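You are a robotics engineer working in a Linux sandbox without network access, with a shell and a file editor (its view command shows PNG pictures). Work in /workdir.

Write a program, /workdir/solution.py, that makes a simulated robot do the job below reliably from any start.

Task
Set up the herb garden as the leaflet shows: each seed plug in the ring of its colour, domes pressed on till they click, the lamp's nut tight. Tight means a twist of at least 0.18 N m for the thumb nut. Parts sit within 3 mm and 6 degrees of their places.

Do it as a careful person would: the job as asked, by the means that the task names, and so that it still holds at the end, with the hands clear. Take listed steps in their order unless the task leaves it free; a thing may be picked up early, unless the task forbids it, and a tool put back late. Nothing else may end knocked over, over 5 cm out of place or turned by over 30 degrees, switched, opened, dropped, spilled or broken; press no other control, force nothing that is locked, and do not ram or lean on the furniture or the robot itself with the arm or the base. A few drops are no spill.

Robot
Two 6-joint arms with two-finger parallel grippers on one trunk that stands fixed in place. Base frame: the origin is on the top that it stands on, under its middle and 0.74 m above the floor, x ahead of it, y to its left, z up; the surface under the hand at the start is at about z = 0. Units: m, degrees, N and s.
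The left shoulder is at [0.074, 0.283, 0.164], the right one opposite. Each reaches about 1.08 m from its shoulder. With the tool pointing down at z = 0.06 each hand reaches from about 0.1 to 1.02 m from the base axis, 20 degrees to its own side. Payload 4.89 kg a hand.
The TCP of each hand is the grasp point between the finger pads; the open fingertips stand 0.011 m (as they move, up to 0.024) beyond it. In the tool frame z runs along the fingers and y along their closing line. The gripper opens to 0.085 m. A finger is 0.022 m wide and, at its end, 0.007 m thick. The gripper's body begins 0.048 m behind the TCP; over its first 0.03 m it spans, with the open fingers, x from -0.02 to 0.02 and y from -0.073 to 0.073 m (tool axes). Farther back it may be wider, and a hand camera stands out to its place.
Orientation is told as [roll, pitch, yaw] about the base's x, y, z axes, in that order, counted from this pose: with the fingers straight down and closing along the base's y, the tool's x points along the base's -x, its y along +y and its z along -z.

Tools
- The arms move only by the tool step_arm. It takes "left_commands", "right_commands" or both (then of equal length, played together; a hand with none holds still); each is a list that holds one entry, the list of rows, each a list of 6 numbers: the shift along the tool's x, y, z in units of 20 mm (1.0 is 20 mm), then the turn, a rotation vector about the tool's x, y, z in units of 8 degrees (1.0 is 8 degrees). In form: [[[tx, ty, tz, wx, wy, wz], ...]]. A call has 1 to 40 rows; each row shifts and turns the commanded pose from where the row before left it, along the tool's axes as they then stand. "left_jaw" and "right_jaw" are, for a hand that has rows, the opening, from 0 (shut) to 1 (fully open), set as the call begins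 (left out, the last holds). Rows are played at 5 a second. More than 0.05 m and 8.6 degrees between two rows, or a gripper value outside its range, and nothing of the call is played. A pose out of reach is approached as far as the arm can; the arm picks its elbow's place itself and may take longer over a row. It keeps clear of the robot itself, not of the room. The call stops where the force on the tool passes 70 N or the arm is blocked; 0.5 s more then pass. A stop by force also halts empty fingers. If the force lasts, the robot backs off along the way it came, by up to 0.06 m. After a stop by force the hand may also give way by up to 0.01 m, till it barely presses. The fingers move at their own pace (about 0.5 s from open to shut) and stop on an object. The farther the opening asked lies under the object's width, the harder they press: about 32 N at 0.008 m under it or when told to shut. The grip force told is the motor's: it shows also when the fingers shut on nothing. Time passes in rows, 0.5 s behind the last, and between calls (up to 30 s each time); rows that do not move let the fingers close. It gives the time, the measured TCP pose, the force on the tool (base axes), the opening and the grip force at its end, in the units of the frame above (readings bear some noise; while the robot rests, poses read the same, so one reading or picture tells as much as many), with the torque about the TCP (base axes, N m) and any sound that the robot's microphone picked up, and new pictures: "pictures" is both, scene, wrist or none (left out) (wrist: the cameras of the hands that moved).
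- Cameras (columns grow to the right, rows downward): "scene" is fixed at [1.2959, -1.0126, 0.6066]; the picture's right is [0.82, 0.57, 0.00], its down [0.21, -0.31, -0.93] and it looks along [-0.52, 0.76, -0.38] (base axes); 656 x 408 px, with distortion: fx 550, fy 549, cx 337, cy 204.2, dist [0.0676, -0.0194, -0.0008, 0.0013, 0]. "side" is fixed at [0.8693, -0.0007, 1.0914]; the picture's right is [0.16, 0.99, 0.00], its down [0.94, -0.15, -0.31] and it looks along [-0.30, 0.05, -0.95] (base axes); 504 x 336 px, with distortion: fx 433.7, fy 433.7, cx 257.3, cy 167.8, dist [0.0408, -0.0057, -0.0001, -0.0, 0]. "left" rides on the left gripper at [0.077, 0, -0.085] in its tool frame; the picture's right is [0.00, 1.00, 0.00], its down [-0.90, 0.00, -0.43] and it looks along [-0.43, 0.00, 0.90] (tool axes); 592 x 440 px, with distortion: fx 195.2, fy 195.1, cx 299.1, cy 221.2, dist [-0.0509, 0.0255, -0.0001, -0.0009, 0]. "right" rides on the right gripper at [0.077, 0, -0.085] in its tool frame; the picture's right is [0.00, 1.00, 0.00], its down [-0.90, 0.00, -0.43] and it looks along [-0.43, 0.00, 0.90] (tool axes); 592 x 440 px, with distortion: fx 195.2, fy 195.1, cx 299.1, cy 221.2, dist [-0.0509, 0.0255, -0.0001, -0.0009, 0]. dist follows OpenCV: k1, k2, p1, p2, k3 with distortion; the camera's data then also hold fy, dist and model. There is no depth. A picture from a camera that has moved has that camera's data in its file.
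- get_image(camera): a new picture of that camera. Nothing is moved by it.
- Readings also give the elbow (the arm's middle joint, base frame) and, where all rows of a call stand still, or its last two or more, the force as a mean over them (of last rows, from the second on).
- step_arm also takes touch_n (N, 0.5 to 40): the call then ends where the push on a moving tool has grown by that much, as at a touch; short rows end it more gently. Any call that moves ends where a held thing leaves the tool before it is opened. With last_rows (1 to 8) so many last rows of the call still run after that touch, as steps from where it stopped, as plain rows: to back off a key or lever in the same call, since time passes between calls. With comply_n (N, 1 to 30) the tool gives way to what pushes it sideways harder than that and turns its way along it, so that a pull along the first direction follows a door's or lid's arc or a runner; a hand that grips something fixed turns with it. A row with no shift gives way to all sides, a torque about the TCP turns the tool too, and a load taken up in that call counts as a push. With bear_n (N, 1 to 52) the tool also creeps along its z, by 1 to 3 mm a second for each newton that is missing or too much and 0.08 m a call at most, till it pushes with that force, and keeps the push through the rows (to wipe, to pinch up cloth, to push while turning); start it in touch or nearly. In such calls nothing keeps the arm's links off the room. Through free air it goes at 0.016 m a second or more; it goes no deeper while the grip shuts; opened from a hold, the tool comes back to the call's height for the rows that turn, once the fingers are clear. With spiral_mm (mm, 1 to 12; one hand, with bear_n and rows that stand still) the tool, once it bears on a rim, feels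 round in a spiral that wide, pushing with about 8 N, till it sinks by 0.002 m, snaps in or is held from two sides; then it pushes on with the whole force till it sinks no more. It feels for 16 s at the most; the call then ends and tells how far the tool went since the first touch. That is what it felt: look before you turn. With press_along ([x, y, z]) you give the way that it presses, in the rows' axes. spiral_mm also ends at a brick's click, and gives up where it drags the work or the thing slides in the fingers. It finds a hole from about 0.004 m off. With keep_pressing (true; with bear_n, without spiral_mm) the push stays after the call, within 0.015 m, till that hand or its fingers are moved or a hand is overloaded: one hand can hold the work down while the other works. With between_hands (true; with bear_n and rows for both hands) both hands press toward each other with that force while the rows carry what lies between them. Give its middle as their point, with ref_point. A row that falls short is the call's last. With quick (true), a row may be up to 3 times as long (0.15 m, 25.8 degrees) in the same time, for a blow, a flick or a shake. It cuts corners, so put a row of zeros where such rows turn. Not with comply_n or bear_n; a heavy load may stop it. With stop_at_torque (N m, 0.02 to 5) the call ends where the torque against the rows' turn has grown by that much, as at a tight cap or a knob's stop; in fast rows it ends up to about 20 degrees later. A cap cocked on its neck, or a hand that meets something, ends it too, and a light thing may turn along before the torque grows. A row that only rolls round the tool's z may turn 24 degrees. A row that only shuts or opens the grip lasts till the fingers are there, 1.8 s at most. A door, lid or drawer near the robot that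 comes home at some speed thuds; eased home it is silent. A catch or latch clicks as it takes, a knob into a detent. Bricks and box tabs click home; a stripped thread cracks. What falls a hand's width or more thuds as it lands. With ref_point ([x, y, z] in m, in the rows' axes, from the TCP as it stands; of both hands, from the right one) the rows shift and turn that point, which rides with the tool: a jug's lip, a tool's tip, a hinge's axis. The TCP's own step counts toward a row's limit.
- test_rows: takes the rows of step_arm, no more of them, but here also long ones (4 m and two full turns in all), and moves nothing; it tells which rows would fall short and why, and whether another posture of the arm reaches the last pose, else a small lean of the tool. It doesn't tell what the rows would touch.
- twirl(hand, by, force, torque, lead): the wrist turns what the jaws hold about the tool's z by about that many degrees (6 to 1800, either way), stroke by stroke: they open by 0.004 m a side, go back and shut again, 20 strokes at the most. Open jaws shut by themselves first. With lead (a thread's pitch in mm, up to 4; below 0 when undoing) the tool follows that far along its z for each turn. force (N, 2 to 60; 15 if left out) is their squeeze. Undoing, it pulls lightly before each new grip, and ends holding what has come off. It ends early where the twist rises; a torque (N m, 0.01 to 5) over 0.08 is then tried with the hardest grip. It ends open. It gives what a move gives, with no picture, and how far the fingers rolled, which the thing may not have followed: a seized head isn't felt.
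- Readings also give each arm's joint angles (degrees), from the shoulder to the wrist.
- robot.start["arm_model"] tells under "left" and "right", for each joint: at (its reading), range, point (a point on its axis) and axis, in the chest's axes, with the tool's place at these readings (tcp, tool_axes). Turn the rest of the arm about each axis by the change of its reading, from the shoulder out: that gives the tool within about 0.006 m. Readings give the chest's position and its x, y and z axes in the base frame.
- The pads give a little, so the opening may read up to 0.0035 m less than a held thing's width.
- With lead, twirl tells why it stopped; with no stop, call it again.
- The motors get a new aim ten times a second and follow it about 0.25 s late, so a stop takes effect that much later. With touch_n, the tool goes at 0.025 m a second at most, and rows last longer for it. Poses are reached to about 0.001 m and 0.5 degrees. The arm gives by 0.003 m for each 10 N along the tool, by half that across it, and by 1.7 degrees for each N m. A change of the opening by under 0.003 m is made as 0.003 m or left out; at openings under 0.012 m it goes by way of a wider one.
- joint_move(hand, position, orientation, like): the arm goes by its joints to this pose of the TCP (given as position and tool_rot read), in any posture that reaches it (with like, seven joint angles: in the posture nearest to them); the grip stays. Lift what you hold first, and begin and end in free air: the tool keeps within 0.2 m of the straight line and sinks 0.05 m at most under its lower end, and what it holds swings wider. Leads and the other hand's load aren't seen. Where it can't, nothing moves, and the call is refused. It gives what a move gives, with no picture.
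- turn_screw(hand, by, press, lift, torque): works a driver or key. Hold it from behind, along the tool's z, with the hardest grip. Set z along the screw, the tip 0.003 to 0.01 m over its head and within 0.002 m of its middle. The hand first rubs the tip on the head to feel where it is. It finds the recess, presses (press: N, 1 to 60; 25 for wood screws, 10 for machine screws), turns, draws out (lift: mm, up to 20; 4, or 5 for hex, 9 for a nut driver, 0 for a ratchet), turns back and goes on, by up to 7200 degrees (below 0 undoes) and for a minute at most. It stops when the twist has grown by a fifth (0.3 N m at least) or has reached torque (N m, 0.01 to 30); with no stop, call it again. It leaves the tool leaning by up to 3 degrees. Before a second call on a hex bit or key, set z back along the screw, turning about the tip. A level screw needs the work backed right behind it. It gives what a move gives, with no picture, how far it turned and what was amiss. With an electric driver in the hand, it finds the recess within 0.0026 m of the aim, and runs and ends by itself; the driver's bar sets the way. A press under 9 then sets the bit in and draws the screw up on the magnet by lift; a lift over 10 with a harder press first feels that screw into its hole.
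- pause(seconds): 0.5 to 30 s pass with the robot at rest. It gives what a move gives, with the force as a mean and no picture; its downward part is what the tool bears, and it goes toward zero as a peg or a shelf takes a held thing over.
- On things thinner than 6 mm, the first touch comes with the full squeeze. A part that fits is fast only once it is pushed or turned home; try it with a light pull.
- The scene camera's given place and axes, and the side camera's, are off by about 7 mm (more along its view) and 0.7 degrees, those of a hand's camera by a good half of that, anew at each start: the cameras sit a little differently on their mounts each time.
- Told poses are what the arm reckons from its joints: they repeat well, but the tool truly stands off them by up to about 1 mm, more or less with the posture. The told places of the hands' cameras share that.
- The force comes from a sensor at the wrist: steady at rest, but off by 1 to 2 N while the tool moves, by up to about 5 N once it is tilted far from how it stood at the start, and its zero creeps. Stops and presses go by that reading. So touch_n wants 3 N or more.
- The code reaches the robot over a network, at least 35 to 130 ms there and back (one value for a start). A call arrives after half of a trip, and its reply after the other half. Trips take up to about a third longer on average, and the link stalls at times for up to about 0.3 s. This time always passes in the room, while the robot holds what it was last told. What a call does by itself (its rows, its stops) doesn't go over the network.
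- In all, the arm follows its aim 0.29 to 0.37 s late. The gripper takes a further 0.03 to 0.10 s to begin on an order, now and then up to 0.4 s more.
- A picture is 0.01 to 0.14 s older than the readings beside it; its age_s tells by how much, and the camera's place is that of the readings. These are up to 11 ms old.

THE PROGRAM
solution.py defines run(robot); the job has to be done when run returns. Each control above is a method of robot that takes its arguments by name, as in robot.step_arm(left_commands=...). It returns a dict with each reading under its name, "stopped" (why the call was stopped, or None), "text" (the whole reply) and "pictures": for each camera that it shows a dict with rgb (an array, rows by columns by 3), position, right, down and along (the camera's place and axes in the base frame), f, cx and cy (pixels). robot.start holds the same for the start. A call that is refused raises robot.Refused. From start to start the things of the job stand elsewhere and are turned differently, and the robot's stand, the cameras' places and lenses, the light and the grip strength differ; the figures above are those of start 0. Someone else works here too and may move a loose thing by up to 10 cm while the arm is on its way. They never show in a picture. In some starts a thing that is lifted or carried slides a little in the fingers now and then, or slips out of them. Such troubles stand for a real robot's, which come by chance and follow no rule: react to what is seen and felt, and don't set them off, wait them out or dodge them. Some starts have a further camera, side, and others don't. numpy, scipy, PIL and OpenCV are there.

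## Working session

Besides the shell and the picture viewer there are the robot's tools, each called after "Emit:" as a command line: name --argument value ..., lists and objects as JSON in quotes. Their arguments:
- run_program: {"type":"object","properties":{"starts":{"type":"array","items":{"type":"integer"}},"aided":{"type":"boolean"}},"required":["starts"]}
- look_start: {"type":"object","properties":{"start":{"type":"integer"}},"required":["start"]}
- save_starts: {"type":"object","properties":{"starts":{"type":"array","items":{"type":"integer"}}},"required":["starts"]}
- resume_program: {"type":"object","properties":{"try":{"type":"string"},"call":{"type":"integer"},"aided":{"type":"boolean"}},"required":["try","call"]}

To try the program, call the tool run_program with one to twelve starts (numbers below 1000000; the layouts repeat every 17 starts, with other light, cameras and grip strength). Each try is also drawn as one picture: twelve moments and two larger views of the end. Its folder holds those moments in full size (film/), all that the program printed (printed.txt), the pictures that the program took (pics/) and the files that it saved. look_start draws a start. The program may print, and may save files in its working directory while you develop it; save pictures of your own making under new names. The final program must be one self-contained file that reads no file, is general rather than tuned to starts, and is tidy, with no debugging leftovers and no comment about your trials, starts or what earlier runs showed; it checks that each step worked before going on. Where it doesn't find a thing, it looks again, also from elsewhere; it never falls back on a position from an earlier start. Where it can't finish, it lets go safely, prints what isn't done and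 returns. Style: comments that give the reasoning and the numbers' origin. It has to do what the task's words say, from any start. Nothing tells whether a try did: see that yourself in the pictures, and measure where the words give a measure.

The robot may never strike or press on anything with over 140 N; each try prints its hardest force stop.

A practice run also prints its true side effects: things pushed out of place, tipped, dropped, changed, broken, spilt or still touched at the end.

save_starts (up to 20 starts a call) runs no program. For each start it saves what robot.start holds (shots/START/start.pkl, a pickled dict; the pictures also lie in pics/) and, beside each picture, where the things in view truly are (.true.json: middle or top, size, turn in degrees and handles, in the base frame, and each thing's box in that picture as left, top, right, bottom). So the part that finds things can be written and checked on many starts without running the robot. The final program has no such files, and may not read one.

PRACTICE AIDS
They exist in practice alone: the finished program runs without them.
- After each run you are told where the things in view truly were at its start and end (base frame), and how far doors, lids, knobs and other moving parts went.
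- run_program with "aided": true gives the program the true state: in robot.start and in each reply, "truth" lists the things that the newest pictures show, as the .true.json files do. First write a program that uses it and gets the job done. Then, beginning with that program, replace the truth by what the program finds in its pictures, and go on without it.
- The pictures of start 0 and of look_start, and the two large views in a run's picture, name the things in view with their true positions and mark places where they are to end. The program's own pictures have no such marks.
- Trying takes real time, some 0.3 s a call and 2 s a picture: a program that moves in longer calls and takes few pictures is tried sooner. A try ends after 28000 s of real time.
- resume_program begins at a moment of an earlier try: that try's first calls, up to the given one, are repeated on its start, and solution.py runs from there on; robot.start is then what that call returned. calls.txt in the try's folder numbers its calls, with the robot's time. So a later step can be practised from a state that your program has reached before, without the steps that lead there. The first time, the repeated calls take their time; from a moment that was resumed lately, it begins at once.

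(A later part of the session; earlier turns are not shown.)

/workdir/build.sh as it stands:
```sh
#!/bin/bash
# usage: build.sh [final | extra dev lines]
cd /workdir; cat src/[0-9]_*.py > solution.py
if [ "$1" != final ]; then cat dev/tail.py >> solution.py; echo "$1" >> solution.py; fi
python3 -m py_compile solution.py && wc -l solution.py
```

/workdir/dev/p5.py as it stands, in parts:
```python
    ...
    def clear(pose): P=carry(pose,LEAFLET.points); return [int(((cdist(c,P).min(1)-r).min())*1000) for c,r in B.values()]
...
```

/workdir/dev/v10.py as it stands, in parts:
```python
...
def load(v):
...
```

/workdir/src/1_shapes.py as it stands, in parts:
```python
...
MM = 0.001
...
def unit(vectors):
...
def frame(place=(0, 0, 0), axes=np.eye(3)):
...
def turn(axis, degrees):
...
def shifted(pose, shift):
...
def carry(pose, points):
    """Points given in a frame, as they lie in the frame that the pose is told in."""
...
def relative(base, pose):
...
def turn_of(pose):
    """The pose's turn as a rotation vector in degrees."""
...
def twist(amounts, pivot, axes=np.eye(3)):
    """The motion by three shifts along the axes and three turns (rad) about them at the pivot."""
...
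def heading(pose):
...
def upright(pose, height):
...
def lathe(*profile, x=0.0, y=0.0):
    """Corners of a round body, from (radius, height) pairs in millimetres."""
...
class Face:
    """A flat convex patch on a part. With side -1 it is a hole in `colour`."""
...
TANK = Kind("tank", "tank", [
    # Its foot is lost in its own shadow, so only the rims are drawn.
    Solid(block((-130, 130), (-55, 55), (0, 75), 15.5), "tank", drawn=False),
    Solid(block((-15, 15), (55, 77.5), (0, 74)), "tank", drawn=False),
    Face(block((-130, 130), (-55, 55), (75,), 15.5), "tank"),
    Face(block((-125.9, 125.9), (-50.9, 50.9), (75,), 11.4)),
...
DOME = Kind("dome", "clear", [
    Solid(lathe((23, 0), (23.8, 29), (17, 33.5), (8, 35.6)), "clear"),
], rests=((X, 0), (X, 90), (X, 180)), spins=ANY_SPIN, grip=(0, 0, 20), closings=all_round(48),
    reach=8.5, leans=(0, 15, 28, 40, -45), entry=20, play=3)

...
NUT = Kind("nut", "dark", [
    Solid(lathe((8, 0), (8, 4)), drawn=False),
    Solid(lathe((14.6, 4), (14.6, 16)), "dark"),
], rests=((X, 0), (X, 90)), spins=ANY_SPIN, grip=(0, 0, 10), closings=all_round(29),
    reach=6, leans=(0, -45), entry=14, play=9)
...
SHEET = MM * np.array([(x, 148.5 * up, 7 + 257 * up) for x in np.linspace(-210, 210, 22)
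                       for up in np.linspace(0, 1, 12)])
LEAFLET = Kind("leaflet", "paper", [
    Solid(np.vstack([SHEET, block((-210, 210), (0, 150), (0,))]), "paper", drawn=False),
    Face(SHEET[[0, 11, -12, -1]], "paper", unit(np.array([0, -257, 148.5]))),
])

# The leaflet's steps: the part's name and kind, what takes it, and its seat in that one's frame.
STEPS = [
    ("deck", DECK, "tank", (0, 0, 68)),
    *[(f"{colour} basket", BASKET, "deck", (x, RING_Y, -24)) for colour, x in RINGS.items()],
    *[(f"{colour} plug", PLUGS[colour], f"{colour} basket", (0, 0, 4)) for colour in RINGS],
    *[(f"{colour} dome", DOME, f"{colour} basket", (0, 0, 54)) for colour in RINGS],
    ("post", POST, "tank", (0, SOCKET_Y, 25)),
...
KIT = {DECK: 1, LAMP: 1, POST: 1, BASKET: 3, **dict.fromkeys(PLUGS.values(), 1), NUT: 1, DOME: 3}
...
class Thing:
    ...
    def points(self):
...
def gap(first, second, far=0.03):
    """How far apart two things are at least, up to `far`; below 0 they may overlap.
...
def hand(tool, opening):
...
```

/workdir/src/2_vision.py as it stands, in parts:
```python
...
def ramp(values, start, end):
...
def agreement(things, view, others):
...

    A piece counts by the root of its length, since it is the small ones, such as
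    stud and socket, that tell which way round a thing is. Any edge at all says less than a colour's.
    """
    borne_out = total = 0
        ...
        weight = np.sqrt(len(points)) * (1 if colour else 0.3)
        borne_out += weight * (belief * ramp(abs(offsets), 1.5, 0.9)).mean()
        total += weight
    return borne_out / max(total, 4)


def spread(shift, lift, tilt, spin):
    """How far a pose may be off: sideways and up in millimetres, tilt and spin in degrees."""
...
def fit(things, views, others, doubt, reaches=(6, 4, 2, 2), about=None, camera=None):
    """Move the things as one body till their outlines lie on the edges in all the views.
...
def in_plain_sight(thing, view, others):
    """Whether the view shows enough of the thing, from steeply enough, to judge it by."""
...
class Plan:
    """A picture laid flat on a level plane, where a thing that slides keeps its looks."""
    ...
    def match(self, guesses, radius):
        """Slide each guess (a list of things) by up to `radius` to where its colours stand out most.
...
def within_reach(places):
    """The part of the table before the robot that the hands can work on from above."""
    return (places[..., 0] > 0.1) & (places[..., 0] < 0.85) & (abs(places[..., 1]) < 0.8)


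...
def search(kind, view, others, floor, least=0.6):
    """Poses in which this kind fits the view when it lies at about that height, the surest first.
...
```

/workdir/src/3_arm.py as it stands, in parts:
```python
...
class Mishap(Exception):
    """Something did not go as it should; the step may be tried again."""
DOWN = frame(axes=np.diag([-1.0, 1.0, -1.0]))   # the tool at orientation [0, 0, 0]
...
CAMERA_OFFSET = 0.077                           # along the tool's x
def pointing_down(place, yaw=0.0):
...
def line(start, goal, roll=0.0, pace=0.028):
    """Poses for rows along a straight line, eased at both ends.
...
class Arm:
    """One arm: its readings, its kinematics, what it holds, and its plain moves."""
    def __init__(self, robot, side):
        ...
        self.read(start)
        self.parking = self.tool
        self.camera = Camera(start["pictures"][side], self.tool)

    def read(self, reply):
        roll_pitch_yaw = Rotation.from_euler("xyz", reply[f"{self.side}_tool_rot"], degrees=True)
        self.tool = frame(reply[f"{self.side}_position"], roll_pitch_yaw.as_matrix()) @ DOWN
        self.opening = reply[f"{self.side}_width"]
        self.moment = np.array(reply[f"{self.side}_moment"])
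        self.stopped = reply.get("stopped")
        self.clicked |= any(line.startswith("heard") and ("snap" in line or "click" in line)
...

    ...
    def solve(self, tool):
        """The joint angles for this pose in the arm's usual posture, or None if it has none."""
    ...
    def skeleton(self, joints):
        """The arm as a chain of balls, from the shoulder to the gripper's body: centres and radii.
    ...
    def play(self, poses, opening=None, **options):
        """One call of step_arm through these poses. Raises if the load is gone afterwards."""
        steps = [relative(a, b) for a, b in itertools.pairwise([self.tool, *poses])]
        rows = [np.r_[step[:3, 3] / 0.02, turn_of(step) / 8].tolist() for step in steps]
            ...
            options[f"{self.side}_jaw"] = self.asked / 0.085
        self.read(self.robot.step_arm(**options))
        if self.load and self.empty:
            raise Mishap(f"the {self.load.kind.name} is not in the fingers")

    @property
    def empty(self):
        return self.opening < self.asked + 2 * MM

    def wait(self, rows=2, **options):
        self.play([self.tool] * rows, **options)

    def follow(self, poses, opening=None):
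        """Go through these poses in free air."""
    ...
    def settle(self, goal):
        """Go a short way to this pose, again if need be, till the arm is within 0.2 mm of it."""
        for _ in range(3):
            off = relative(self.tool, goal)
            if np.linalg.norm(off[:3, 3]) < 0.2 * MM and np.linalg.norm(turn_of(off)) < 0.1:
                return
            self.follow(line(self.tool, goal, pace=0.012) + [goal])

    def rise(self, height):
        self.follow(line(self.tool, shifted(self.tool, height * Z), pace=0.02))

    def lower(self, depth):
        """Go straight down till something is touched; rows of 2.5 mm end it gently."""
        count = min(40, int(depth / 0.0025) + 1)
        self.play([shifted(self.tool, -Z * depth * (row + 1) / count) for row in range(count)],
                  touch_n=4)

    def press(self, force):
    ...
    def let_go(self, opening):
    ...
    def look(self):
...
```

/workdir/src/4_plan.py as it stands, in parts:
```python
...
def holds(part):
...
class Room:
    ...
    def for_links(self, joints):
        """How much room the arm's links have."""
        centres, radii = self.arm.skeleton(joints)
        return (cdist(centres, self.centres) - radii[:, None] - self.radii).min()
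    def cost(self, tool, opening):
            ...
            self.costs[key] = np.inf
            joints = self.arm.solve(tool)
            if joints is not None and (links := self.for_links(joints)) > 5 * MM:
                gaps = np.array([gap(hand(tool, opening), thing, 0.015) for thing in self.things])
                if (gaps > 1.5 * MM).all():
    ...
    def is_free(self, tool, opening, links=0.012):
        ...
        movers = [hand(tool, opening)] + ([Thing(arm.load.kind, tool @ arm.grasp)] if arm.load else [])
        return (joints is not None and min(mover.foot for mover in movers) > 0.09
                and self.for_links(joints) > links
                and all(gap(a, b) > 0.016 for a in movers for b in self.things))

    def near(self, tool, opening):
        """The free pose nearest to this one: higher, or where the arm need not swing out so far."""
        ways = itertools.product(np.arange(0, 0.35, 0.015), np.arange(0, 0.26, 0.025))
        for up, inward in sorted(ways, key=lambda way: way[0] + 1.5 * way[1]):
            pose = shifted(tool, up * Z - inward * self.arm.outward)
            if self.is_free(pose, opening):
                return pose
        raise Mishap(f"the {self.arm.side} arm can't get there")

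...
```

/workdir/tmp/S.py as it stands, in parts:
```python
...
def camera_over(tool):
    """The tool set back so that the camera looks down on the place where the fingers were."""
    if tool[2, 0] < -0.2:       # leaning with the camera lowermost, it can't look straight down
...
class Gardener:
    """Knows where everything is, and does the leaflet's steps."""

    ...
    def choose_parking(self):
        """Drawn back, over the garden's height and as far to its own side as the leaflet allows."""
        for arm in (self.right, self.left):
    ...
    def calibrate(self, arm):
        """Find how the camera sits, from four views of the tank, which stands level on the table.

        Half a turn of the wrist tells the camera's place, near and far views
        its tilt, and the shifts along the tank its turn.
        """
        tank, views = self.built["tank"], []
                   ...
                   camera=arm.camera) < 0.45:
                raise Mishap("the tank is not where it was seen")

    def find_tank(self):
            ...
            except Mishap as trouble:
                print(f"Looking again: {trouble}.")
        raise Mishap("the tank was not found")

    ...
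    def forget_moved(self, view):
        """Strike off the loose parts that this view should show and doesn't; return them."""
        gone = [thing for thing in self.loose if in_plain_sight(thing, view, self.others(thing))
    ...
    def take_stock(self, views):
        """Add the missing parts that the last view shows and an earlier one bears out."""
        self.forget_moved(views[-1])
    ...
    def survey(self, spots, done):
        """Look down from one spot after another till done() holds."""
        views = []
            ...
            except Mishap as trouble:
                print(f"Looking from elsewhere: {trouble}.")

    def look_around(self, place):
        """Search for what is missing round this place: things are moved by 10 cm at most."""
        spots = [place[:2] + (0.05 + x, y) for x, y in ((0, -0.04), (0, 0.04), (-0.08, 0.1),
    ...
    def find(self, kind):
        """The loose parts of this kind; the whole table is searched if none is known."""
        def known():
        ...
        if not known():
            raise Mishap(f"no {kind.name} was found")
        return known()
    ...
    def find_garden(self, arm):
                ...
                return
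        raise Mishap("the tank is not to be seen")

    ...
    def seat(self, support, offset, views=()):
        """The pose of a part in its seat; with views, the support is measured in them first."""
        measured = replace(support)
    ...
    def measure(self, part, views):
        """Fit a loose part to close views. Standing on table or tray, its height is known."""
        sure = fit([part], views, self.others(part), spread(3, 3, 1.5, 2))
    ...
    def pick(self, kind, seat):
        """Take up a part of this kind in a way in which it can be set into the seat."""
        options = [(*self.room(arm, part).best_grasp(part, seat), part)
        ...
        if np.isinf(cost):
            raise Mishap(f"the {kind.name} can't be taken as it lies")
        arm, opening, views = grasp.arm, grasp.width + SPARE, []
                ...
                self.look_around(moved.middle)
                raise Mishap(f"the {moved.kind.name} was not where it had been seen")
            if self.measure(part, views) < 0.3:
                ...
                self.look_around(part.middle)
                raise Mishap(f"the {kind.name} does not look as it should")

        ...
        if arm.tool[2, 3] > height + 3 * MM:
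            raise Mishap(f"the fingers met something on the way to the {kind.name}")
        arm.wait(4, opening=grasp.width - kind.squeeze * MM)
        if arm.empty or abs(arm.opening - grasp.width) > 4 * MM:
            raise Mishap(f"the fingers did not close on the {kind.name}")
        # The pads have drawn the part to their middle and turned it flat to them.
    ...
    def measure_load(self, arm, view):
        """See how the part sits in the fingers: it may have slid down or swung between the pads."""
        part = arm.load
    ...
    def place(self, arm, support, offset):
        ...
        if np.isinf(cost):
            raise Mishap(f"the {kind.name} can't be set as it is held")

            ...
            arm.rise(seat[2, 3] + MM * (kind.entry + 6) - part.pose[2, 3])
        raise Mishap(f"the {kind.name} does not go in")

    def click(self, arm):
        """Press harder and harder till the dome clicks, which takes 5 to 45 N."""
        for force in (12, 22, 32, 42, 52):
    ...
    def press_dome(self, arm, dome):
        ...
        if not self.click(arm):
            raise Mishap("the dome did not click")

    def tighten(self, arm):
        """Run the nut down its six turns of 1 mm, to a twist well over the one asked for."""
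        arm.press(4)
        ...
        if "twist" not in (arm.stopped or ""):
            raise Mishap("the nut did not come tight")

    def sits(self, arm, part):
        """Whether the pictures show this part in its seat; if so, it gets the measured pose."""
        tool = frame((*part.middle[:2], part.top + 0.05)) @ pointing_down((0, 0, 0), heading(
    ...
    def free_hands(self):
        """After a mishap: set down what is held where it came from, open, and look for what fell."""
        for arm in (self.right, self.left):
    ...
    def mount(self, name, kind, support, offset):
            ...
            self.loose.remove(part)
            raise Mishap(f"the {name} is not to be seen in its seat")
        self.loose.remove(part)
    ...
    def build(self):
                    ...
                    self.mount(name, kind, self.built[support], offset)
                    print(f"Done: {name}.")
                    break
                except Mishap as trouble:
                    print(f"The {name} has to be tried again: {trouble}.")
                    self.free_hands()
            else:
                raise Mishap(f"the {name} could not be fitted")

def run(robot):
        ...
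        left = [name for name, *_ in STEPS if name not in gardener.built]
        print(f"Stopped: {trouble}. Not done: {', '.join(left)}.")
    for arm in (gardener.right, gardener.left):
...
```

```bash
cd /workdir && python3 - <<'E'
def sub(p,a,b,n=1):
    s=open(p).read(); assert s.count(a)>=1,(p,a); open(p,'w').write(s.replace(a,b) if n==0 else s.replace(a,b,n))
P='src/1_shapes.py'
sub(P,"lathe((23, 0), (23.8, 29), (17, 33.5), (8, 35.6))","lathe((23.2, 0), (23.8, 30), (21.5, 33.2), (8, 35.7))")
sub(P,"leans=(0, 15, 28, 40, -45), entry=20, play=3)","leans=(0, 15, 28, 40, -45), entry=20, play=6.5)")
sub(P,'''    Face(SHEET[[0, 11, -12, -1]], "paper", unit(np.array([0, -257, 148.5]))),
])
''','''    Face(SHEET[[0, 11, -12, -1]], "paper", unit(np.array([0, -257, 148.5]))),
])
''')
P='src/2_vision.py'
sub(P,'''        borne_out += weight * (belief * ramp(abs(offsets), 1.5, 0.9)).mean()
''','''        alike = (out @ out.T > 0.9).sum(1)
        borne_out += weight * np.average(belief * ramp(abs(offsets), 1.5, 0.9), weights=alike ** -0.5)
''')
sub(P,'''    A piece counts by the root of its length, since it is the small ones, such as
    stud and socket, that tell which way round a thing is. Any edge at all says less than a colour's.
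''','''    Pieces, and the sides of a piece, count by the root of their length, since it
    is the small ones (stud, socket, a bar's ends) that tell what and where a thing
    is. An edge of no known colour says less than one with a colour.
''')
sub(P,"(abs(places[..., 1]) < 0.8)","(abs(places[..., 1]) < 0.7)")
P='src/3_arm.py'
sub(P,'''        self.parking = self.tool
''','''        self.aim = self.parking = self.tool
''')
sub(P,'''itertools.pairwise([self.tool, *poses])]''','''itertools.pairwise([self.aim, *poses])]''')
sub(P,'''        self.read(self.robot.step_arm(**options))
''','''        self.read(self.robot.step_arm(**options))
        if not self.stopped:
            # Rows go on from the last aim, which the arm reaches in steps of 1 mm and 0.5 degrees.
            off = relative(self.tool, poses[-1])
            self.aim = self.tool @ twist(np.r_[off[:3, 3].clip(-0.55 * MM, 0.55 * MM),
                                               np.radians(turn_of(off).clip(-0.3, 0.3))], np.zeros(3))
''')
sub(P,'''        self.tool = frame(reply[f"{self.side}_position"], roll_pitch_yaw.as_matrix()) @ DOWN
''','''        self.tool = frame(reply[f"{self.side}_position"], roll_pitch_yaw.as_matrix()) @ DOWN
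        self.aim = self.tool
''')
sub(P,"        self.aim = self.parking = self.tool\n","        self.parking = self.tool\n")
sub(P,'''        self.moment = np.array(reply[f"{self.side}_moment"])
''','''        self.force = np.array(reply[f"{self.side}_ft_force"])
''')
sub(P,"self.play([self.tool] * rows, **options)","self.play([self.aim] * rows, **options)")
sub(P,'''        """Go a short way to this pose, again if need be, till the arm is within 0.2 mm of it."""
        for _ in range(3):
            off = relative(self.tool, goal)
            if np.linalg.norm(off[:3, 3]) < 0.2 * MM and np.linalg.norm(turn_of(off)) < 0.1:
                return
            self.follow(line(self.tool, goal, pace=0.012) + [goal])
''','''        """Go a short way to this pose, and again if a push before has left the aim elsewhere."""
        for _ in range(3):
            off = relative(self.aim, goal)
            if abs(off[:3, 3]).max() < 0.15 * MM and abs(turn_of(off)).max() < 0.1:
                return
            self.follow(line(self.aim, goal, pace=0.012) + [goal])
''')
sub(P,"self.follow(line(self.tool, shifted(self.tool, height * Z), pace=0.02))","self.follow(line(self.aim, shifted(self.aim, height * Z), pace=0.02))")
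sub(P,'''        self.play([shifted(self.tool, -Z * depth * (row + 1) / count) for row in range(count)],
                  touch_n=4)
''','''        self.play([shifted(self.aim, -Z * depth * (row + 1) / count) for row in range(count)],
                  touch_n=4)

    def sink(self, depth, force):
        """Go down till the load rests on something; False if nothing bears it within that depth."""
        lowest = self.tool[2, 3] - depth
        while self.tool[2, 3] > lowest + MM:
            self.lower(self.aim[2, 3] - lowest)
            if not self.stopped:
                break
            # A scrape along a guide ends the feeling move too, but gives way to a steady push.
            touched = self.tool[2, 3]
            self.press(force)
            if touched - self.tool[2, 3] < 1.2 * MM:
                return True
        return False
''')
P='src/4_plan.py'
sub(P,'''            joints = self.arm.solve(tool)
            if joints is not None and (links := self.for_links(joints)) > 5 * MM:
''','''            joints, above = self.arm.solve(tool), self.arm.solve(shifted(tool, 0.07 * Z))
            if (links := min(self.for_links(joints), self.for_links(above))) > 5 * MM:
''')
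sub(P,'''        """How much room the arm's links have."""
''','''        """How much room the arm's links have; none if the arm can't get there."""
        if joints is None:
            return -np.inf
''')
sub(P,'''        """The free pose nearest to this one: higher, or where the arm need not swing out so far."""
        ways = itertools.product(np.arange(0, 0.35, 0.015), np.arange(0, 0.26, 0.025))
        for up, inward in sorted(ways, key=lambda way: way[0] + 1.5 * way[1]):
            pose = shifted(tool, up * Z - inward * self.arm.outward)
            if self.is_free(pose, opening):
                return pose
''','''        """The free pose nearest to this one: higher, or where the arm swings or stretches less."""
        back = unit((self.arm.pivots[0] - tool[:3, 3]) * (1, 1, 0))
        ways = itertools.product(np.arange(0, 0.35, 0.015), np.arange(0, 0.26, 0.025),
                                 (-self.arm.outward, back))
        for up, aside, way in sorted(ways, key=lambda way: way[0] + 1.5 * way[1]):
            pose = shifted(tool, up * Z + aside * way)
            if self.is_free(pose, opening):
                return pose
''')
sub(P,'''        return (joints is not None and min(mover.foot for mover in movers) > 0.09
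                and self.for_links(joints) > links
''','''        return (min(mover.foot for mover in movers) > 0.09 and self.for_links(joints) > links
''')
E
cat > src/5_task.py <<'E'


# -------------------------------------------------------------------- task

# Places for the TCP from which the table before the robot is searched: first the
# two sides of the tank, where the parts are laid out, then all that is in reach.
SPOTS = [(0.52, -0.34), (0.54, -0.45), (0.52, 0.18), (0.54, 0.29),
         (0.45, 0.23), (0.62, 0.25), (0.62, -0.4), (0.45, -0.38)]
MORE_SPOTS = [(x, y) for x in (0.4, 0.55, 0.7) for y in np.arange(-0.6, 0.61, 0.15)]

# Where a part lands on a rim, it is tried again this far aside (mm): the fits leave 0.8 mm.
ASIDE = [(0, 0), (0, 0), (0, 1.3), (0, -1.3), (1.3, 0), (-1.3, 0), (0, 2.6), (0, -2.6)]

NEEDED_TWIST = 0.18     # N m, from the task

# The sheet is taken by its faces, 2 cm under the middle of its top edge.
LEAFLET_HOLD = frame(MM * np.array([0, 138, 246])) @ turn(X, -30) @ DOWN


def camera_over(tool):
    """The tool set back so that the camera looks down on the place where the fingers were."""
    if tool[2, 0] < -0.2:       # leaning with the camera lowermost, it can't look straight down
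        return tool
    return shifted(tool, -CAMERA_OFFSET * tool[:3, 0] * (1, 1, 0))


class Gardener:
    """Knows where everything is, and does the leaflet's steps."""

    def __init__(self, robot):
        self.robot = robot
        self.right, self.left = Arm(robot, "right"), Arm(robot, "left")
        self.fixed = []     # the leaflet, which is to be kept clear of
        self.loose = []     # the parts that lie about or are in a hand
        self.built = {}     # the tank and what is on it, by the names in STEPS
        self.leaflet_home = None    # where the leaflet stood, while it is set aside
        self.last_seen = None       # where the part in hand, or the last one, was seen
        self.taken_from = None

    def others(self, *these):
        return [thing for thing in (*self.fixed, *self.loose, *self.built.values())
                if thing not in these]

    def partner(self, arm):
        return self.left if arm is self.right else self.right

    def arm_for(self, place):
        return self.left if place[1] > 0.02 else self.right

    def room(self, arm, *without):
        return Room(arm, self.partner(arm), self.others(arm.load, *without))

    # ---- getting about

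    def park(self, arm):
        if np.linalg.norm(arm.tool - arm.parking) > 0.05:
            arm.follow(self.room(arm).route(arm.parking, arm.opening))

    def choose_parking(self):
        """Drawn back, over the garden's height and as far to its own side as the leaflet allows."""
        for arm in (self.right, self.left):
            wanted = pointing_down((0.35, 0, 0.38) + 0.45 * arm.outward)
            arm.parking = self.room(arm).near(wanted, 0.085)

    def travel(self, arm, goal, opening=None):
        self.park(self.partner(arm))
        arm.follow(self.room(arm).route(goal, opening or arm.opening), opening)

    def look_from(self, arm, tool, opening=None):
        """A picture from this pose, or from as near it as is free."""
        self.travel(arm, self.room(arm).near(tool, opening or arm.opening), opening)
        return arm.look()

    # ---- the leaflet

    def find_leaflet(self):
        """It stands between robot and parts, where the upper arms could lean on it."""
        # High and near, the upper arm stands steep. The picture's long side runs toward the robot.
        for arm, y, yaw in ((self.right, -0.18, 90), (self.left, 0.15, -90), (self.right, 0, 90)):
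            view = self.look_from(arm, pointing_down((0.4, y, 0.42), yaw))
            for leaflet in search(LEAFLET, view, [], 0, least=0.6)[:1]:
                self.fixed = [Thing(LEAFLET, upright(leaflet.pose, 0))]
                fit(self.fixed, [view], [], spread(10, 0, 0, 2))
                self.choose_parking()
                return

    def better_place_for_leaflet(self):
        """A pose in which it leaves the shoulders more room over the parts, if they have too little."""
        leaflet, tank = self.fixed[0], self.built["tank"]
        reaches = [(self.arm_for(part.middle), part.middle) for part in self.loose]
        reaches += itertools.product((self.right, self.left), tank.points[::20])
        postures = [(arm, arm.solve(pointing_down((*place[:2], height))))
                    for arm, place in reaches for height in (place[2] + 0.03, 0.2)]
        balls = [arm.skeleton(joints) for arm, joints in postures if joints is not None]
        centres, radii = (np.concatenate(column) for column in zip(*balls))
        low = (centres[:, 0] < 0.4) & (centres[:, 2] < 0.4)

        def room_left(thing):
            return (cdist(centres[low], thing.points).min(1) - radii[low]).min()

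        places = [Thing(LEAFLET, frame((x, y, 0)) @ turn(Z, 90))
                  for x in np.arange(0.25, 0.35, 0.008) for y in np.arange(-0.03, 0.04, 0.01)]
        # The trays' rims stand up to 35 mm beyond the parts in them.
        best = max((place for place in places
                    if all(gap(place, thing, 0.05) > 0.045 for thing in self.others(leaflet))),
                   key=room_left, default=leaflet)
        return best.pose if room_left(leaflet) < min(0.02, room_left(best) - 0.008) else None

    def shift_leaflet(self, goal):
        """Take the leaflet by its top edge and set it down at this pose."""
        arm, leaflet = self.right, self.fixed[0]
        self.fixed.append(Thing(LEAFLET, goal))
        self.choose_parking()
        self.fixed.pop()
        hold, back = leaflet.pose @ LEAFLET_HOLD, frame(-0.075 * Z)
        self.travel(arm, hold @ back, 0.05)
        arm.play(line(arm.aim, hold, pace=0.005), touch_n=4)
        if arm.stopped:
            raise Mishap("the fingers met something on the way to the leaflet")
        arm.wait(4, opening=0)
        arm.rise(0.006)
        arm.rise(0.014)
        arm.look()
        arm.follow(line(arm.aim, shifted(goal @ LEAFLET_HOLD, 0.02 * Z), pace=0.012))
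        arm.follow(line(arm.aim, goal @ LEAFLET_HOLD, pace=0.004))
        leaflet.pose = goal
        arm.let_go(0.05)
        arm.follow(line(arm.aim, arm.aim @ back))
        self.find_leaflet()
        print("leaflet off by", np.round(relative(goal, self.fixed[0].pose)[:3, 3] * 1000), np.round(turn_of(relative(goal, self.fixed[0].pose)), 1))

    # ---- finding things

    def calibrate(self, arm):
        """Find how the camera sits, from four views of the tank, which stands level on the table.

        Half a turn of the wrist tells the camera's place, near and far views
        its tilt, and the shifts along the tank its turn.
        """
        tank, views = self.built["tank"], []
        arm.camera.mount = arm.camera.told
        for yaw, along, height in ((80, 0.05, 0.27), (70, -0.04, 0.13),
                                   (-100, 0.04, 0.13), (-90, -0.05, 0.27)):
            place = carry(tank.pose, (along, 0, height))
            views.append(self.look_from(arm, pointing_down(place, yaw)))
            if fit([tank], views, self.others(tank), spread(15, 0, 0, 3), (12, 7, 4, 2, 2),
                   camera=arm.camera) < 0.45:
                raise Mishap("the tank is not where it was seen")

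    def find_tank(self):
        for spot in sorted(MORE_SPOTS, key=lambda spot: np.hypot(spot[0] - 0.56, spot[1])):
            try:
                self.built.clear()
                view = self.look_from(self.arm_for(spot), pointing_down((*spot, 0.3), 80))
                for tank in search(TANK, view, self.others(), 0)[:1]:
                    self.built["tank"] = Thing(TANK, upright(tank.pose, 0))
                    self.calibrate(self.right)
                    self.calibrate(self.left)
                    return
            except Mishap as trouble:
                print(f"Looking again: {trouble}.")
        raise Mishap("the tank was not found")

    def missing(self):
        return [kind for kind, count in KIT.items()
                if sum(thing.kind is kind for thing in self.others()) < count]

    def forget_moved(self, view):
        """Strike off the loose parts that this view should show and doesn't; return them."""
        gone = [thing for thing in self.loose if in_plain_sight(thing, view, self.others(thing))
                and fit([replace(thing)], [view], self.others(thing), spread(3, 2, 1, 3)) < 0.45]
        self.loose = [thing for thing in self.loose if thing not in gone]
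        return gone

    def take_stock(self, views):
        """Add the missing parts that the last view shows and an earlier one bears out."""
        self.forget_moved(views[-1])
        for kind in self.missing() if len(views) > 1 else ():
            others, borne_out = self.others(), []
            for thing in search(kind, views[-1], others, TRAY):
                earlier = [view for view in views[:-1] if in_plain_sight(thing, view, others)]
                if earlier:
                    sure = fit([thing], [*earlier[-2:], views[-1]], others, spread(5, 5, 1, 3))
                    # Parts mostly lie as they were laid out, which decides where looks don't.
                    usual = abs(thing.tilt - kind.rests[0][1]) < 20
                    borne_out += [(sure + 0.12 * usual, thing)] if sure > 0.6 else []
            for _, thing in sorted(borne_out, key=lambda pair: -pair[0]):
                if kind in self.missing() and all(gap(thing, other) > -4 * MM
                                                  for other in self.others()):
                    self.loose.append(thing)

    def survey(self, spots, done):
        """Look down from one spot after another till done() holds."""
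        views = []
        for spot in spots:
            if done():
                return
            try:
                views.append(self.look_from(self.arm_for(spot), pointing_down((*spot, 0.24)), 0.085))
                self.take_stock(views)
            except Mishap as trouble:
                print(f"Looking from elsewhere: {trouble}.")

    def look_around(self, place):
        """Search for what is missing round this place: things are moved by 10 cm at most."""
        spots = [place[:2] + (0.04 + x, y) for x, y in ((0, -0.04), (0, 0.04), (-0.08, 0.1),
                                                        (-0.08, -0.1), (0.08, -0.1), (0.08, 0.1))]
        self.survey(spots, lambda: not self.missing())

    def find(self, kind):
        """The loose parts of this kind; the whole table is searched if none is known."""
        def known():
            return [thing for thing in self.loose if thing.kind is kind]

        near = self.right.tool[:2, 3] if self.last_seen is None else self.last_seen[:2]
        self.survey(sorted(MORE_SPOTS, key=lambda spot: np.linalg.norm(spot - near)), known)
        if not known():
            raise Mishap(f"no {kind.name} was found")
        return known()

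    def follow_garden(self, view):
        """Fit the tank, with all that is on it, to this view; False if it isn't there."""
        garden = list(self.built.values())
        trial = [replace(thing) for thing in garden]
        if fit(trial, [view], self.others(*garden), spread(3, 0, 0, 1)) < 0.4:
            return False
        for thing, fitted in zip(garden, trial):
            thing.pose = fitted.pose
        return True

    def find_garden(self, arm):
        """Find the tank again from above, within 12 cm and 30 degrees; tell if it was moved."""
        garden = list(self.built.values())
        middle = garden[0].middle
        for yaw in (0, 80, -80):
            view = self.look_from(arm, camera_over(pointing_down((*middle[:2], 0.3), yaw)))
            turns = [twist(np.r_[0, 0, 0, np.radians(spin) * Z], middle) for spin in range(-30, 31, 6)]
            guesses = [[Thing(thing.kind, motion @ thing.pose) for thing in garden] for motion in turns]
            matches = Plan(view, garden[0].top, []).match(guesses, 0.12)
            (_, shift), guess = max(zip(matches, guesses), key=lambda pair: pair[0][0])
            for thing in guess:
                thing.pose = shifted(thing.pose, shift)
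            if fit(guess, [view], self.others(*garden), spread(15, 0, 0, 6), (10, 6, 4, 2, 2)) > 0.5:
                moved = abs(guess[0].points - garden[0].points).max() > 3 * MM
                for thing, fitted in zip(garden, guess):
                    thing.pose = fitted.pose
                return moved
        raise Mishap("the tank is not to be seen")

    # ---- handling parts

    def seat(self, support, offset, views=()):
        """The pose of a part in its seat; with views, the support is measured in them first."""
        measured = replace(support)
        if views:
            fit([measured], views, self.others(support), spread(2, 0, support.kind.wobble, 1), (3, 2, 2))
        place = carry(measured.pose, MM * np.array(offset))
        return frame(place) @ turn(Z, heading(self.built["tank"].pose))

    def measure(self, part, views):
        """Fit a loose part to close views. Standing on table or tray, its height is known."""
        sure = fit([part], views, self.others(part), spread(3, 3, 1.5, 2))
        floor = TRAY if part.foot > TRAY / 2 else 0
        if part.tilt < 5 and len(views) > 1 and abs(part.foot - floor) < 3 * MM:
            part.pose = upright(part.pose, floor)
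            sure = fit([part], views, self.others(part), spread(3, 0, 0, 2), (4, 2, 2))
        return sure

    def pick(self, kind, seat):
        """Take up a part of this kind in a way in which it can be set into the seat."""
        options = [(*self.room(arm, part).best_grasp(part, seat), part)
                   for part in self.find(kind) for arm in (self.right, self.left)]
        cost, grasp, part = min(options, key=lambda option: option[0])
        if np.isinf(cost):
            raise Mishap(f"the {kind.name} can't be taken as it lies")
        arm, opening, views = grasp.arm, grasp.width + SPARE, []
        self.last_seen = part.middle

        def over(clearance):
            tool = part.pose @ grasp.hold
            return shifted(tool, (part.top + clearance - hand(tool, opening).foot) * Z)

        # One picture from over the part and one from the last moment, since it may get moved.
        for close in (False, True):
            if close:
                self.travel(arm, over(8 * MM))
                views.append(arm.look())
            else:
                views.append(self.look_from(arm, camera_over(over(0.06)), opening))
            for moved in self.forget_moved(views[-1]):
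                self.look_around(moved.middle)
                raise Mishap(f"the {moved.kind.name} was not where it had been seen")
            if self.measure(part, views) < 0.3:
                self.loose.remove(part)
                self.look_around(part.middle)
                raise Mishap(f"the {kind.name} does not look as it should")

        arm.settle(over(8 * MM))
        height = (part.pose @ grasp.hold)[2, 3]
        arm.lower(arm.aim[2, 3] - height)
        if arm.tool[2, 3] > height + 3 * MM:
            raise Mishap(f"the fingers met something on the way to the {kind.name}")
        arm.wait(4, opening=grasp.width - kind.squeeze * MM)
        if arm.empty or abs(arm.opening - grasp.width) > 4 * MM:
            raise Mishap(f"the fingers did not close on the {kind.name}")
        # The pads have drawn the part to their middle and turned it flat to them.
        held = relative(arm.tool, part.pose)
        grip = carry(held, MM * np.array(kind.grip))
        way = held[:3, :3] @ grasp.hold[:3, 1]
        arm.load, arm.grasp = part, twist(np.r_[-grip[1] * Y, np.cross(way, Y)], grip) @ held
        self.taken_from = part.pose
        return arm

    def measure_load(self, arm, view):
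        """See how the part sits in the fingers: it may have slid down or swung between the pads."""
        part = arm.load
        about = arm.tool @ frame(carry(arm.grasp, MM * np.array(part.kind.grip)))

        def trial(slide, swing):
            motion = twist(np.r_[0, 0, slide * MM, 0, np.radians(swing), 0], about[:3, 3], about[:3, :3])
            guess = Thing(part.kind, motion @ part.pose)
            doubt = np.r_[MM * np.array([0.5, 0.3, 0.8]), np.radians([0.4, 0.8, 0.4])]
            sure = fit([guess], [view], self.others(part), doubt, (3, 2, 2), about)
            # It takes clear evidence that the part has moved, and the more the farther.
            return sure - 0.08 * bool(slide or swing) - 0.005 * (slide + abs(swing)), guess.pose

        trials = [trial(0, 0)]
        if trials[0][0] < 0.85:
            trials += [trial(slide, swing) for slide in (0, 3, 6, 9) for swing in range(-12, 13, 2)
                       if slide or swing]
        part.pose = max(trials, key=lambda pair: pair[0])[1]
        arm.grasp = relative(arm.tool, part.pose)

    def place(self, arm, support, offset):
        """Set the held part into its seat and return that; the part stays in the fingers."""
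        part, kind = arm.load, arm.load.kind
        asides, views, confirmed = list(ASIDE), [], False

        def over(height, aside=(0, 0)):
            place = frame(MM * np.array([*aside, kind.entry + height]))
            return seat @ place @ turn(Z, spin) @ np.linalg.inv(arm.grasp)

        for _ in range(len(ASIDE) + 8):
            # As in picking, one picture is from over the seat and one from the last moment.
            if views:
                self.travel(arm, over(6))
                views[1:] = [arm.look()]
            else:
                seat = self.seat(support, offset)
                cost, spin = self.room(arm).best_seat(kind, np.linalg.inv(arm.grasp), seat,
                                                      arm.opening + SPARE, arm.tool)
                if np.isinf(cost):
                    raise Mishap(f"the {kind.name} can't be set as it is held")
                views = [self.look_from(arm, camera_over(over(25)))]
            self.measure_load(arm, views[-1])
            if not self.follow_garden(views[-1]) and not confirmed:
                confirmed, views = not self.find_garden(arm), []
                continue
            seat = self.seat(support, offset, views)
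            if len(views) == 1:
                continue
            arm.settle(over(6, asides.pop(0)))
            # 6 N stays under the 7 N that move the tank, and is enough to slip off a bevel.
            borne = arm.sink(MM * (kind.entry + 11), 6)
            if borne and part.pose[2, 3] < seat[2, 3] + kind.play * MM:
                return seat @ turn(Z, spin)
            arm.rise(over(6)[2, 3] - arm.aim[2, 3])
            if not asides:
                break
        raise Mishap(f"the {kind.name} does not go in")

    def click(self, arm):
        """Press harder and harder till the dome clicks, which takes 5 to 45 N."""
        for force in (12, 22, 32, 42, 52):
            if not arm.clicked:
                arm.press(force)
        return arm.clicked

    def press_dome(self, arm, dome):
        if self.click(arm):
            return
        # It has slid in the fingers: press on its top with the fingertips shut instead.
        arm.let_go(arm.opening + SPARE)
        arm.rise(0.04)
        arm.wait(4, opening=0)
        arm.lower(0.04)
        if not self.click(arm):
            raise Mishap("the dome did not click")

    def tighten(self, arm):
        """Run the nut down its six turns of 1 mm, to a twist well over the one asked for."""
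        arm.load = None
        for _ in range(5):
            arm.read(self.robot.twirl(hand=arm.side, by=1800, force=15, lead=1.0,
                                      torque=1.4 * NEEDED_TWIST))
            if arm.stopped:
                break
        if "twist" not in (arm.stopped or ""):
            raise Mishap("the nut did not come tight")

    def sits(self, arm, part):
        """Whether the pictures show this part in its seat; if so, it gets the measured pose."""
        tool = pointing_down((*part.middle[:2], part.top + 0.05), heading(arm.tool @ DOWN))
        for pose in (tool, camera_over(tool)):
            view, seen = self.look_from(arm, pose), replace(part)
            sure = fit([seen], [view], self.others(part), spread(1.5, 1, part.kind.wobble, 1))
            if sure > 0.4 and np.linalg.norm(seen.pose[:3, 3] - part.pose[:3, 3]) < 3 * MM:
                part.pose = seen.pose
                return True
        return False

    def free_hands(self):
        """After a mishap: set down what is held where it came from, open, and look for what fell."""
        for arm in (self.right, self.left):
            part = arm.load
            if part and not arm.empty:
                tool = self.taken_from @ np.linalg.inv(arm.grasp)
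                self.travel(arm, self.room(arm).near(tool, arm.opening))
                arm.follow(line(arm.aim, shifted(tool, 0.015 * Z)))
                arm.lower(0.025)
                arm.let_go(arm.opening + SPARE)
            elif part:
                arm.let_go(0.085)
                self.loose.remove(part)
                self.last_seen = part.middle
                self.look_around(part.middle)

    def mount(self, name, kind, support, offset):
        arm = self.pick(kind, self.seat(support, offset))
        part, arm.clicked = arm.load, False
        seat = self.place(arm, support, offset)
        if kind is DOME:
            self.press_dome(arm, part)
        if kind is NUT:
            self.tighten(arm)
        else:
            arm.let_go(arm.opening + SPARE)
        part.pose = seat
        if not self.sits(arm, part):
            self.loose.remove(part)
            raise Mishap(f"the {name} is not to be seen in its seat")
        self.loose.remove(part)
        self.built[name] = part

    def build(self):
        self.find_leaflet()
        self.find_tank()
        self.find_leaflet()     # now with a calibrated camera
        self.survey(SPOTS, lambda: not self.missing())
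        print("missing", [kind.name for kind in self.missing()])
        if self.fixed and (place := self.better_place_for_leaflet()) is not None:
            self.leaflet_home = self.fixed[0].pose
            self.shift_leaflet(place)
        for name, kind, support, offset in STEPS:
            for _ in range(TRIES):
                try:
                    self.mount(name, kind, self.built[support], offset)
                    print(f"Done: {name}.")
                    break
                except Mishap as trouble:
                    print(f"The {name} has to be tried again: {trouble}.")
                    self.free_hands()
            else:
                raise Mishap(f"the {name} could not be fitted")


TRIES = 6


def run(robot):
    gardener = Gardener(robot)
    try:
        gardener.build()
    except (Mishap, robot.Refused) as trouble:
        left = [name for name, *_ in STEPS if name not in gardener.built]
        print(f"Stopped: {trouble}. Not done: {', '.join(left)}.")
    if gardener.leaflet_home is not None:
        gardener.shift_leaflet(gardener.leaflet_home)
    for arm in (gardener.right, gardener.left):
        gardener.park(arm)
E
./build.sh "STEPS.clear()"
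```

```text
1561 solution.py
```

Emit:
run_program --starts '[3,12,13]' --aided true

```text
start 3: the program ran to its end; ended at 165 s after 60 calls; force stops 0; side effects: none; picture: runs/012_start3/film.png
truly, at the start (base frame, m): herb tank middle [0.512, -0.121, 0.038], turned 90.0 degrees; planting deck middle [0.435, -0.431, 0.016], turned 92.0 degrees; net basket middle [0.535, -0.517, 0.035], turned 92.0 degrees; basil seed plug middle [0.618, 0.244, 0.04], turned 89.0 degrees; net basket middle [0.532, -0.428, 0.035], turned 92.0 degrees; chive seed plug middle [0.615, 0.109, 0.04], turned 89.0 degrees; net basket middle [0.529, -0.338, 0.035], turned 92.0 degrees; catnip seed plug middle [0.616, 0.176, 0.04], turned 89.0 degrees; lamp post middle [0.547, 0.211, 0.022], turned 179.0 degrees; grow lamp middle [0.447, 0.212, 0.019], turned 89.0 degrees; clear dome middle [0.611, -0.515, 0.023], turned 92.0 degrees; clear dome middle [0.608, -0.425, 0.023], turned 92.0 degrees; clear dome middle [0.605, -0.336, 0.023], turned 92.0 degrees; thumb nut middle [0.619, 0.309, 0.013], turned 89.0 degrees; herb garden tray middle [0.51, -0.428, 0.008], turned 92.0 degrees; herb garden tray middle [0.525, 0.211, 0.009], turned 89.0 degrees
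truly, at the end (base frame, m): herb tank middle [0.512, -0.121, 0.038], turned 90.0 degrees; planting deck middle [0.435, -0.431, 0.016], turned 92.0 degrees; net basket middle [0.535, -0.517, 0.035], turned 92.0 degrees; basil seed plug middle [0.618, 0.244, 0.04], turned 89.0 degrees; net basket middle [0.532, -0.428, 0.035], turned 92.0 degrees; chive seed plug middle [0.615, 0.109, 0.04], turned 89.0 degrees; net basket middle [0.529, -0.338, 0.035], turned 92.0 degrees; catnip seed plug middle [0.616, 0.176, 0.04], turned 89.0 degrees; lamp post middle [0.547, 0.211, 0.022], turned 179.0 degrees; grow lamp middle [0.447, 0.212, 0.019], turned 89.0 degrees; clear dome middle [0.611, -0.515, 0.023], turned 92.0 degrees; clear dome middle [0.608, -0.425, 0.023], turned 92.0 degrees; clear dome middle [0.605, -0.336, 0.023], turned 92.0 degrees; thumb nut middle [0.619, 0.309, 0.013], turned 89.0 degrees; herb garden leaflet middle [0.236, -0.137, 0.133], turned 84.0 degrees; herb garden tray middle [0.51, -0.428, 0.008], turned 92.0 degrees
missing []
leaflet off by [-2. -1.  0.] [-0.   0.  -0.1]
leaflet off by [2. 1. 0.] [ 0.  -0.  -0.1]
   # 60 ['the right upper arm leant on something, up to 6 N']
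calls 60 cpu 14 wall 213

start 12: the program ran to its end; ended at 184 s after 66 calls; force stops 0; side effects: none; picture: runs/012_start12/film.png
truly, at the start (base frame, m): herb tank middle [0.482, -0.095, 0.038], turned 12.0 degrees; planting deck middle [0.391, -0.354, 0.016], turned 87.0 degrees; net basket middle [0.483, -0.448, 0.035], turned 87.0 degrees; basil seed plug middle [0.571, 0.278, 0.04], turned 96.0 degrees; net basket middle [0.488, -0.358, 0.035], turned 87.0 degrees; chive seed plug middle [0.586, 0.143, 0.04], turned 96.0 degrees; net basket middle [0.492, -0.269, 0.035], turned 87.0 degrees; catnip seed plug middle [0.579, 0.21, 0.04], turned 96.0 degrees; lamp post middle [0.505, 0.236, 0.022], turned -174.0 degrees; grow lamp middle [0.406, 0.225, 0.019], turned 96.0 degrees; clear dome middle [0.559, -0.452, 0.023], turned 87.0 degrees; clear dome middle [0.564, -0.362, 0.023], turned 87.0 degrees; clear dome middle [0.568, -0.273, 0.023], turned 87.0 degrees; thumb nut middle [0.565, 0.342, 0.013], turned 96.0 degrees; herb garden tray middle [0.484, 0.233, 0.009], turned 96.0 degrees; herb garden tray middle [0.466, -0.357, 0.008], turned 87.0 degrees
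truly, at the end (base frame, m): herb tank middle [0.482, -0.095, 0.038], turned 12.0 degrees; planting deck middle [0.391, -0.354, 0.016], turned 87.0 degrees; net basket middle [0.483, -0.448, 0.035], turned 87.0 degrees; basil seed plug middle [0.571, 0.278, 0.04], turned 96.0 degrees; net basket middle [0.488, -0.358, 0.035], turned 87.0 degrees; chive seed plug middle [0.586, 0.143, 0.04], turned 96.0 degrees; net basket middle [0.492, -0.269, 0.035], turned 87.0 degrees; catnip seed plug middle [0.579, 0.21, 0.04], turned 96.0 degrees; lamp post middle [0.505, 0.236, 0.022], turned -174.0 degrees; grow lamp middle [0.406, 0.225, 0.019], turned 96.0 degrees; clear dome middle [0.559, -0.452, 0.023], turned 87.0 degrees; clear dome middle [0.564, -0.362, 0.023], turned 87.0 degrees; clear dome middle [0.568, -0.273, 0.023], turned 87.0 degrees; thumb nut middle [0.565, 0.342, 0.013], turned 96.0 degrees; herb garden tray middle [0.466, -0.357, 0.008], turned 87.0 degrees; herb garden leaflet middle [0.16, -0.067, 0.133], turned 89.0 degrees
Looking from elsewhere: the right arm can't get there.
Looking from elsewhere: the right arm can't get there.
missing ['lamp']
leaflet off by [-3. -1.  0.] [-0.   0.  -0.3]
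leaflet off by [-0. -0.  0.] [ 0.  -0.  -0.1]
calls 66 cpu 21 wall 232

start 13: the program ran to its end; ended at 51 s after 21 calls; force stops 0; side effects: none; picture: runs/012_start13/film.png
truly, at the start (base frame, m): herb tank middle [0.5, -0.055, 0.038], turned -36.0 degrees; planting deck middle [0.396, -0.374, 0.016], turned 92.0 degrees; net basket middle [0.496, -0.461, 0.035], turned 92.0 degrees; basil seed plug middle [0.56, 0.314, 0.04], turned 93.0 degrees; net basket middle [0.493, -0.371, 0.035], turned 92.0 degrees; chive seed plug middle [0.566, 0.179, 0.04], turned 93.0 degrees; net basket middle [0.491, -0.282, 0.035], turned 92.0 degrees; catnip seed plug middle [0.563, 0.246, 0.04], turned 93.0 degrees; lamp post middle [0.491, 0.276, 0.022], turned -177.0 degrees; grow lamp middle [0.391, 0.271, 0.019], turned 93.0 degrees; clear dome middle [0.572, -0.458, 0.023], turned 92.0 degrees; clear dome middle [0.569, -0.369, 0.023], turned 92.0 degrees; clear dome middle [0.566, -0.279, 0.023], turned 92.0 degrees; thumb nut middle [0.557, 0.379, 0.013], turned 93.0 degrees; herb garden tray middle [0.469, 0.275, 0.009], turned 93.0 degrees; herb garden tray middle [0.471, -0.372, 0.008], turned 92.0 degrees
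truly, at the end (base frame, m): herb tank middle [0.5, -0.055, 0.038], turned -36.0 degrees; planting deck middle [0.396, -0.374, 0.016], turned 92.0 degrees; net basket middle [0.496, -0.461, 0.035], turned 92.0 degrees; basil seed plug middle [0.56, 0.314, 0.04], turned 93.0 degrees; net basket middle [0.493, -0.371, 0.035], turned 92.0 degrees; chive seed plug middle [0.566, 0.179, 0.04], turned 93.0 degrees; net basket middle [0.491, -0.282, 0.035], turned 92.0 degrees; catnip seed plug middle [0.563, 0.246, 0.04], turned 93.0 degrees; lamp post middle [0.491, 0.276, 0.022], turned -177.0 degrees; grow lamp middle [0.391, 0.271, 0.019], turned 93.0 degrees; clear dome middle [0.572, -0.458, 0.023], turned 92.0 degrees; clear dome middle [0.569, -0.369, 0.023], turned 92.0 degrees; clear dome middle [0.566, -0.279, 0.023], turned 92.0 degrees; thumb nut middle [0.557, 0.379, 0.013], turned 93.0 degrees; herb garden tray middle [0.469, 0.275, 0.009], turned 93.0 degrees; herb garden tray middle [0.471, -0.372, 0.008], turned 92.0 degrees
Looking again: the left arm finds no free way.
Looking again: the left arm finds no free way.
Looking again: the left arm finds no free way.
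Looking again: the left arm finds no free way.
Looking again: the left arm finds no free way.
Looking again: the left arm finds no free way.
Looking again: the left arm finds no free way.
Looking again: the left arm finds no free way.
Looking again: the left arm finds no free way.
Looking again: the left arm finds no free way.
Looking again: the left arm finds no free way.
Looking again: the left arm finds no free way.
Looking again: the right arm can't get there.
Looking again: the left arm finds no free way.
Looking again: the left arm finds no free way.
Looking again: the right arm can't get there.
Looking again: the left arm finds no free way.
Looking again: the right arm can't get there.
Looking again: the left arm finds no free way.
Looking again: the left arm finds no free way.
Stopped: the tank was not found. Not done: .
Traceback (most recent call last):
  File "solution.py", line 1555, in run
    _run(recorder)
    ~~~~^^^^^^^^^^
  File "solution.py", line 1520, in run
    gardener.park(arm)
    ~~~~~~~~~~~~~^^^^^
  File "solution.py", line 1097, in park
    arm.follow(self.room(arm).route(arm.parking, arm.opening))
               ~~~~~~~~~~~~~~~~~~~~^^^^^^^^^^^^^^^^^^^^^^^^^^
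  File "solution.py", line 1040, in route
    raise Mishap(f"the {arm.side} arm finds no free way")
<run_path>.Mishap: the left arm finds no free way

calls 21 cpu 14 wall 73
```

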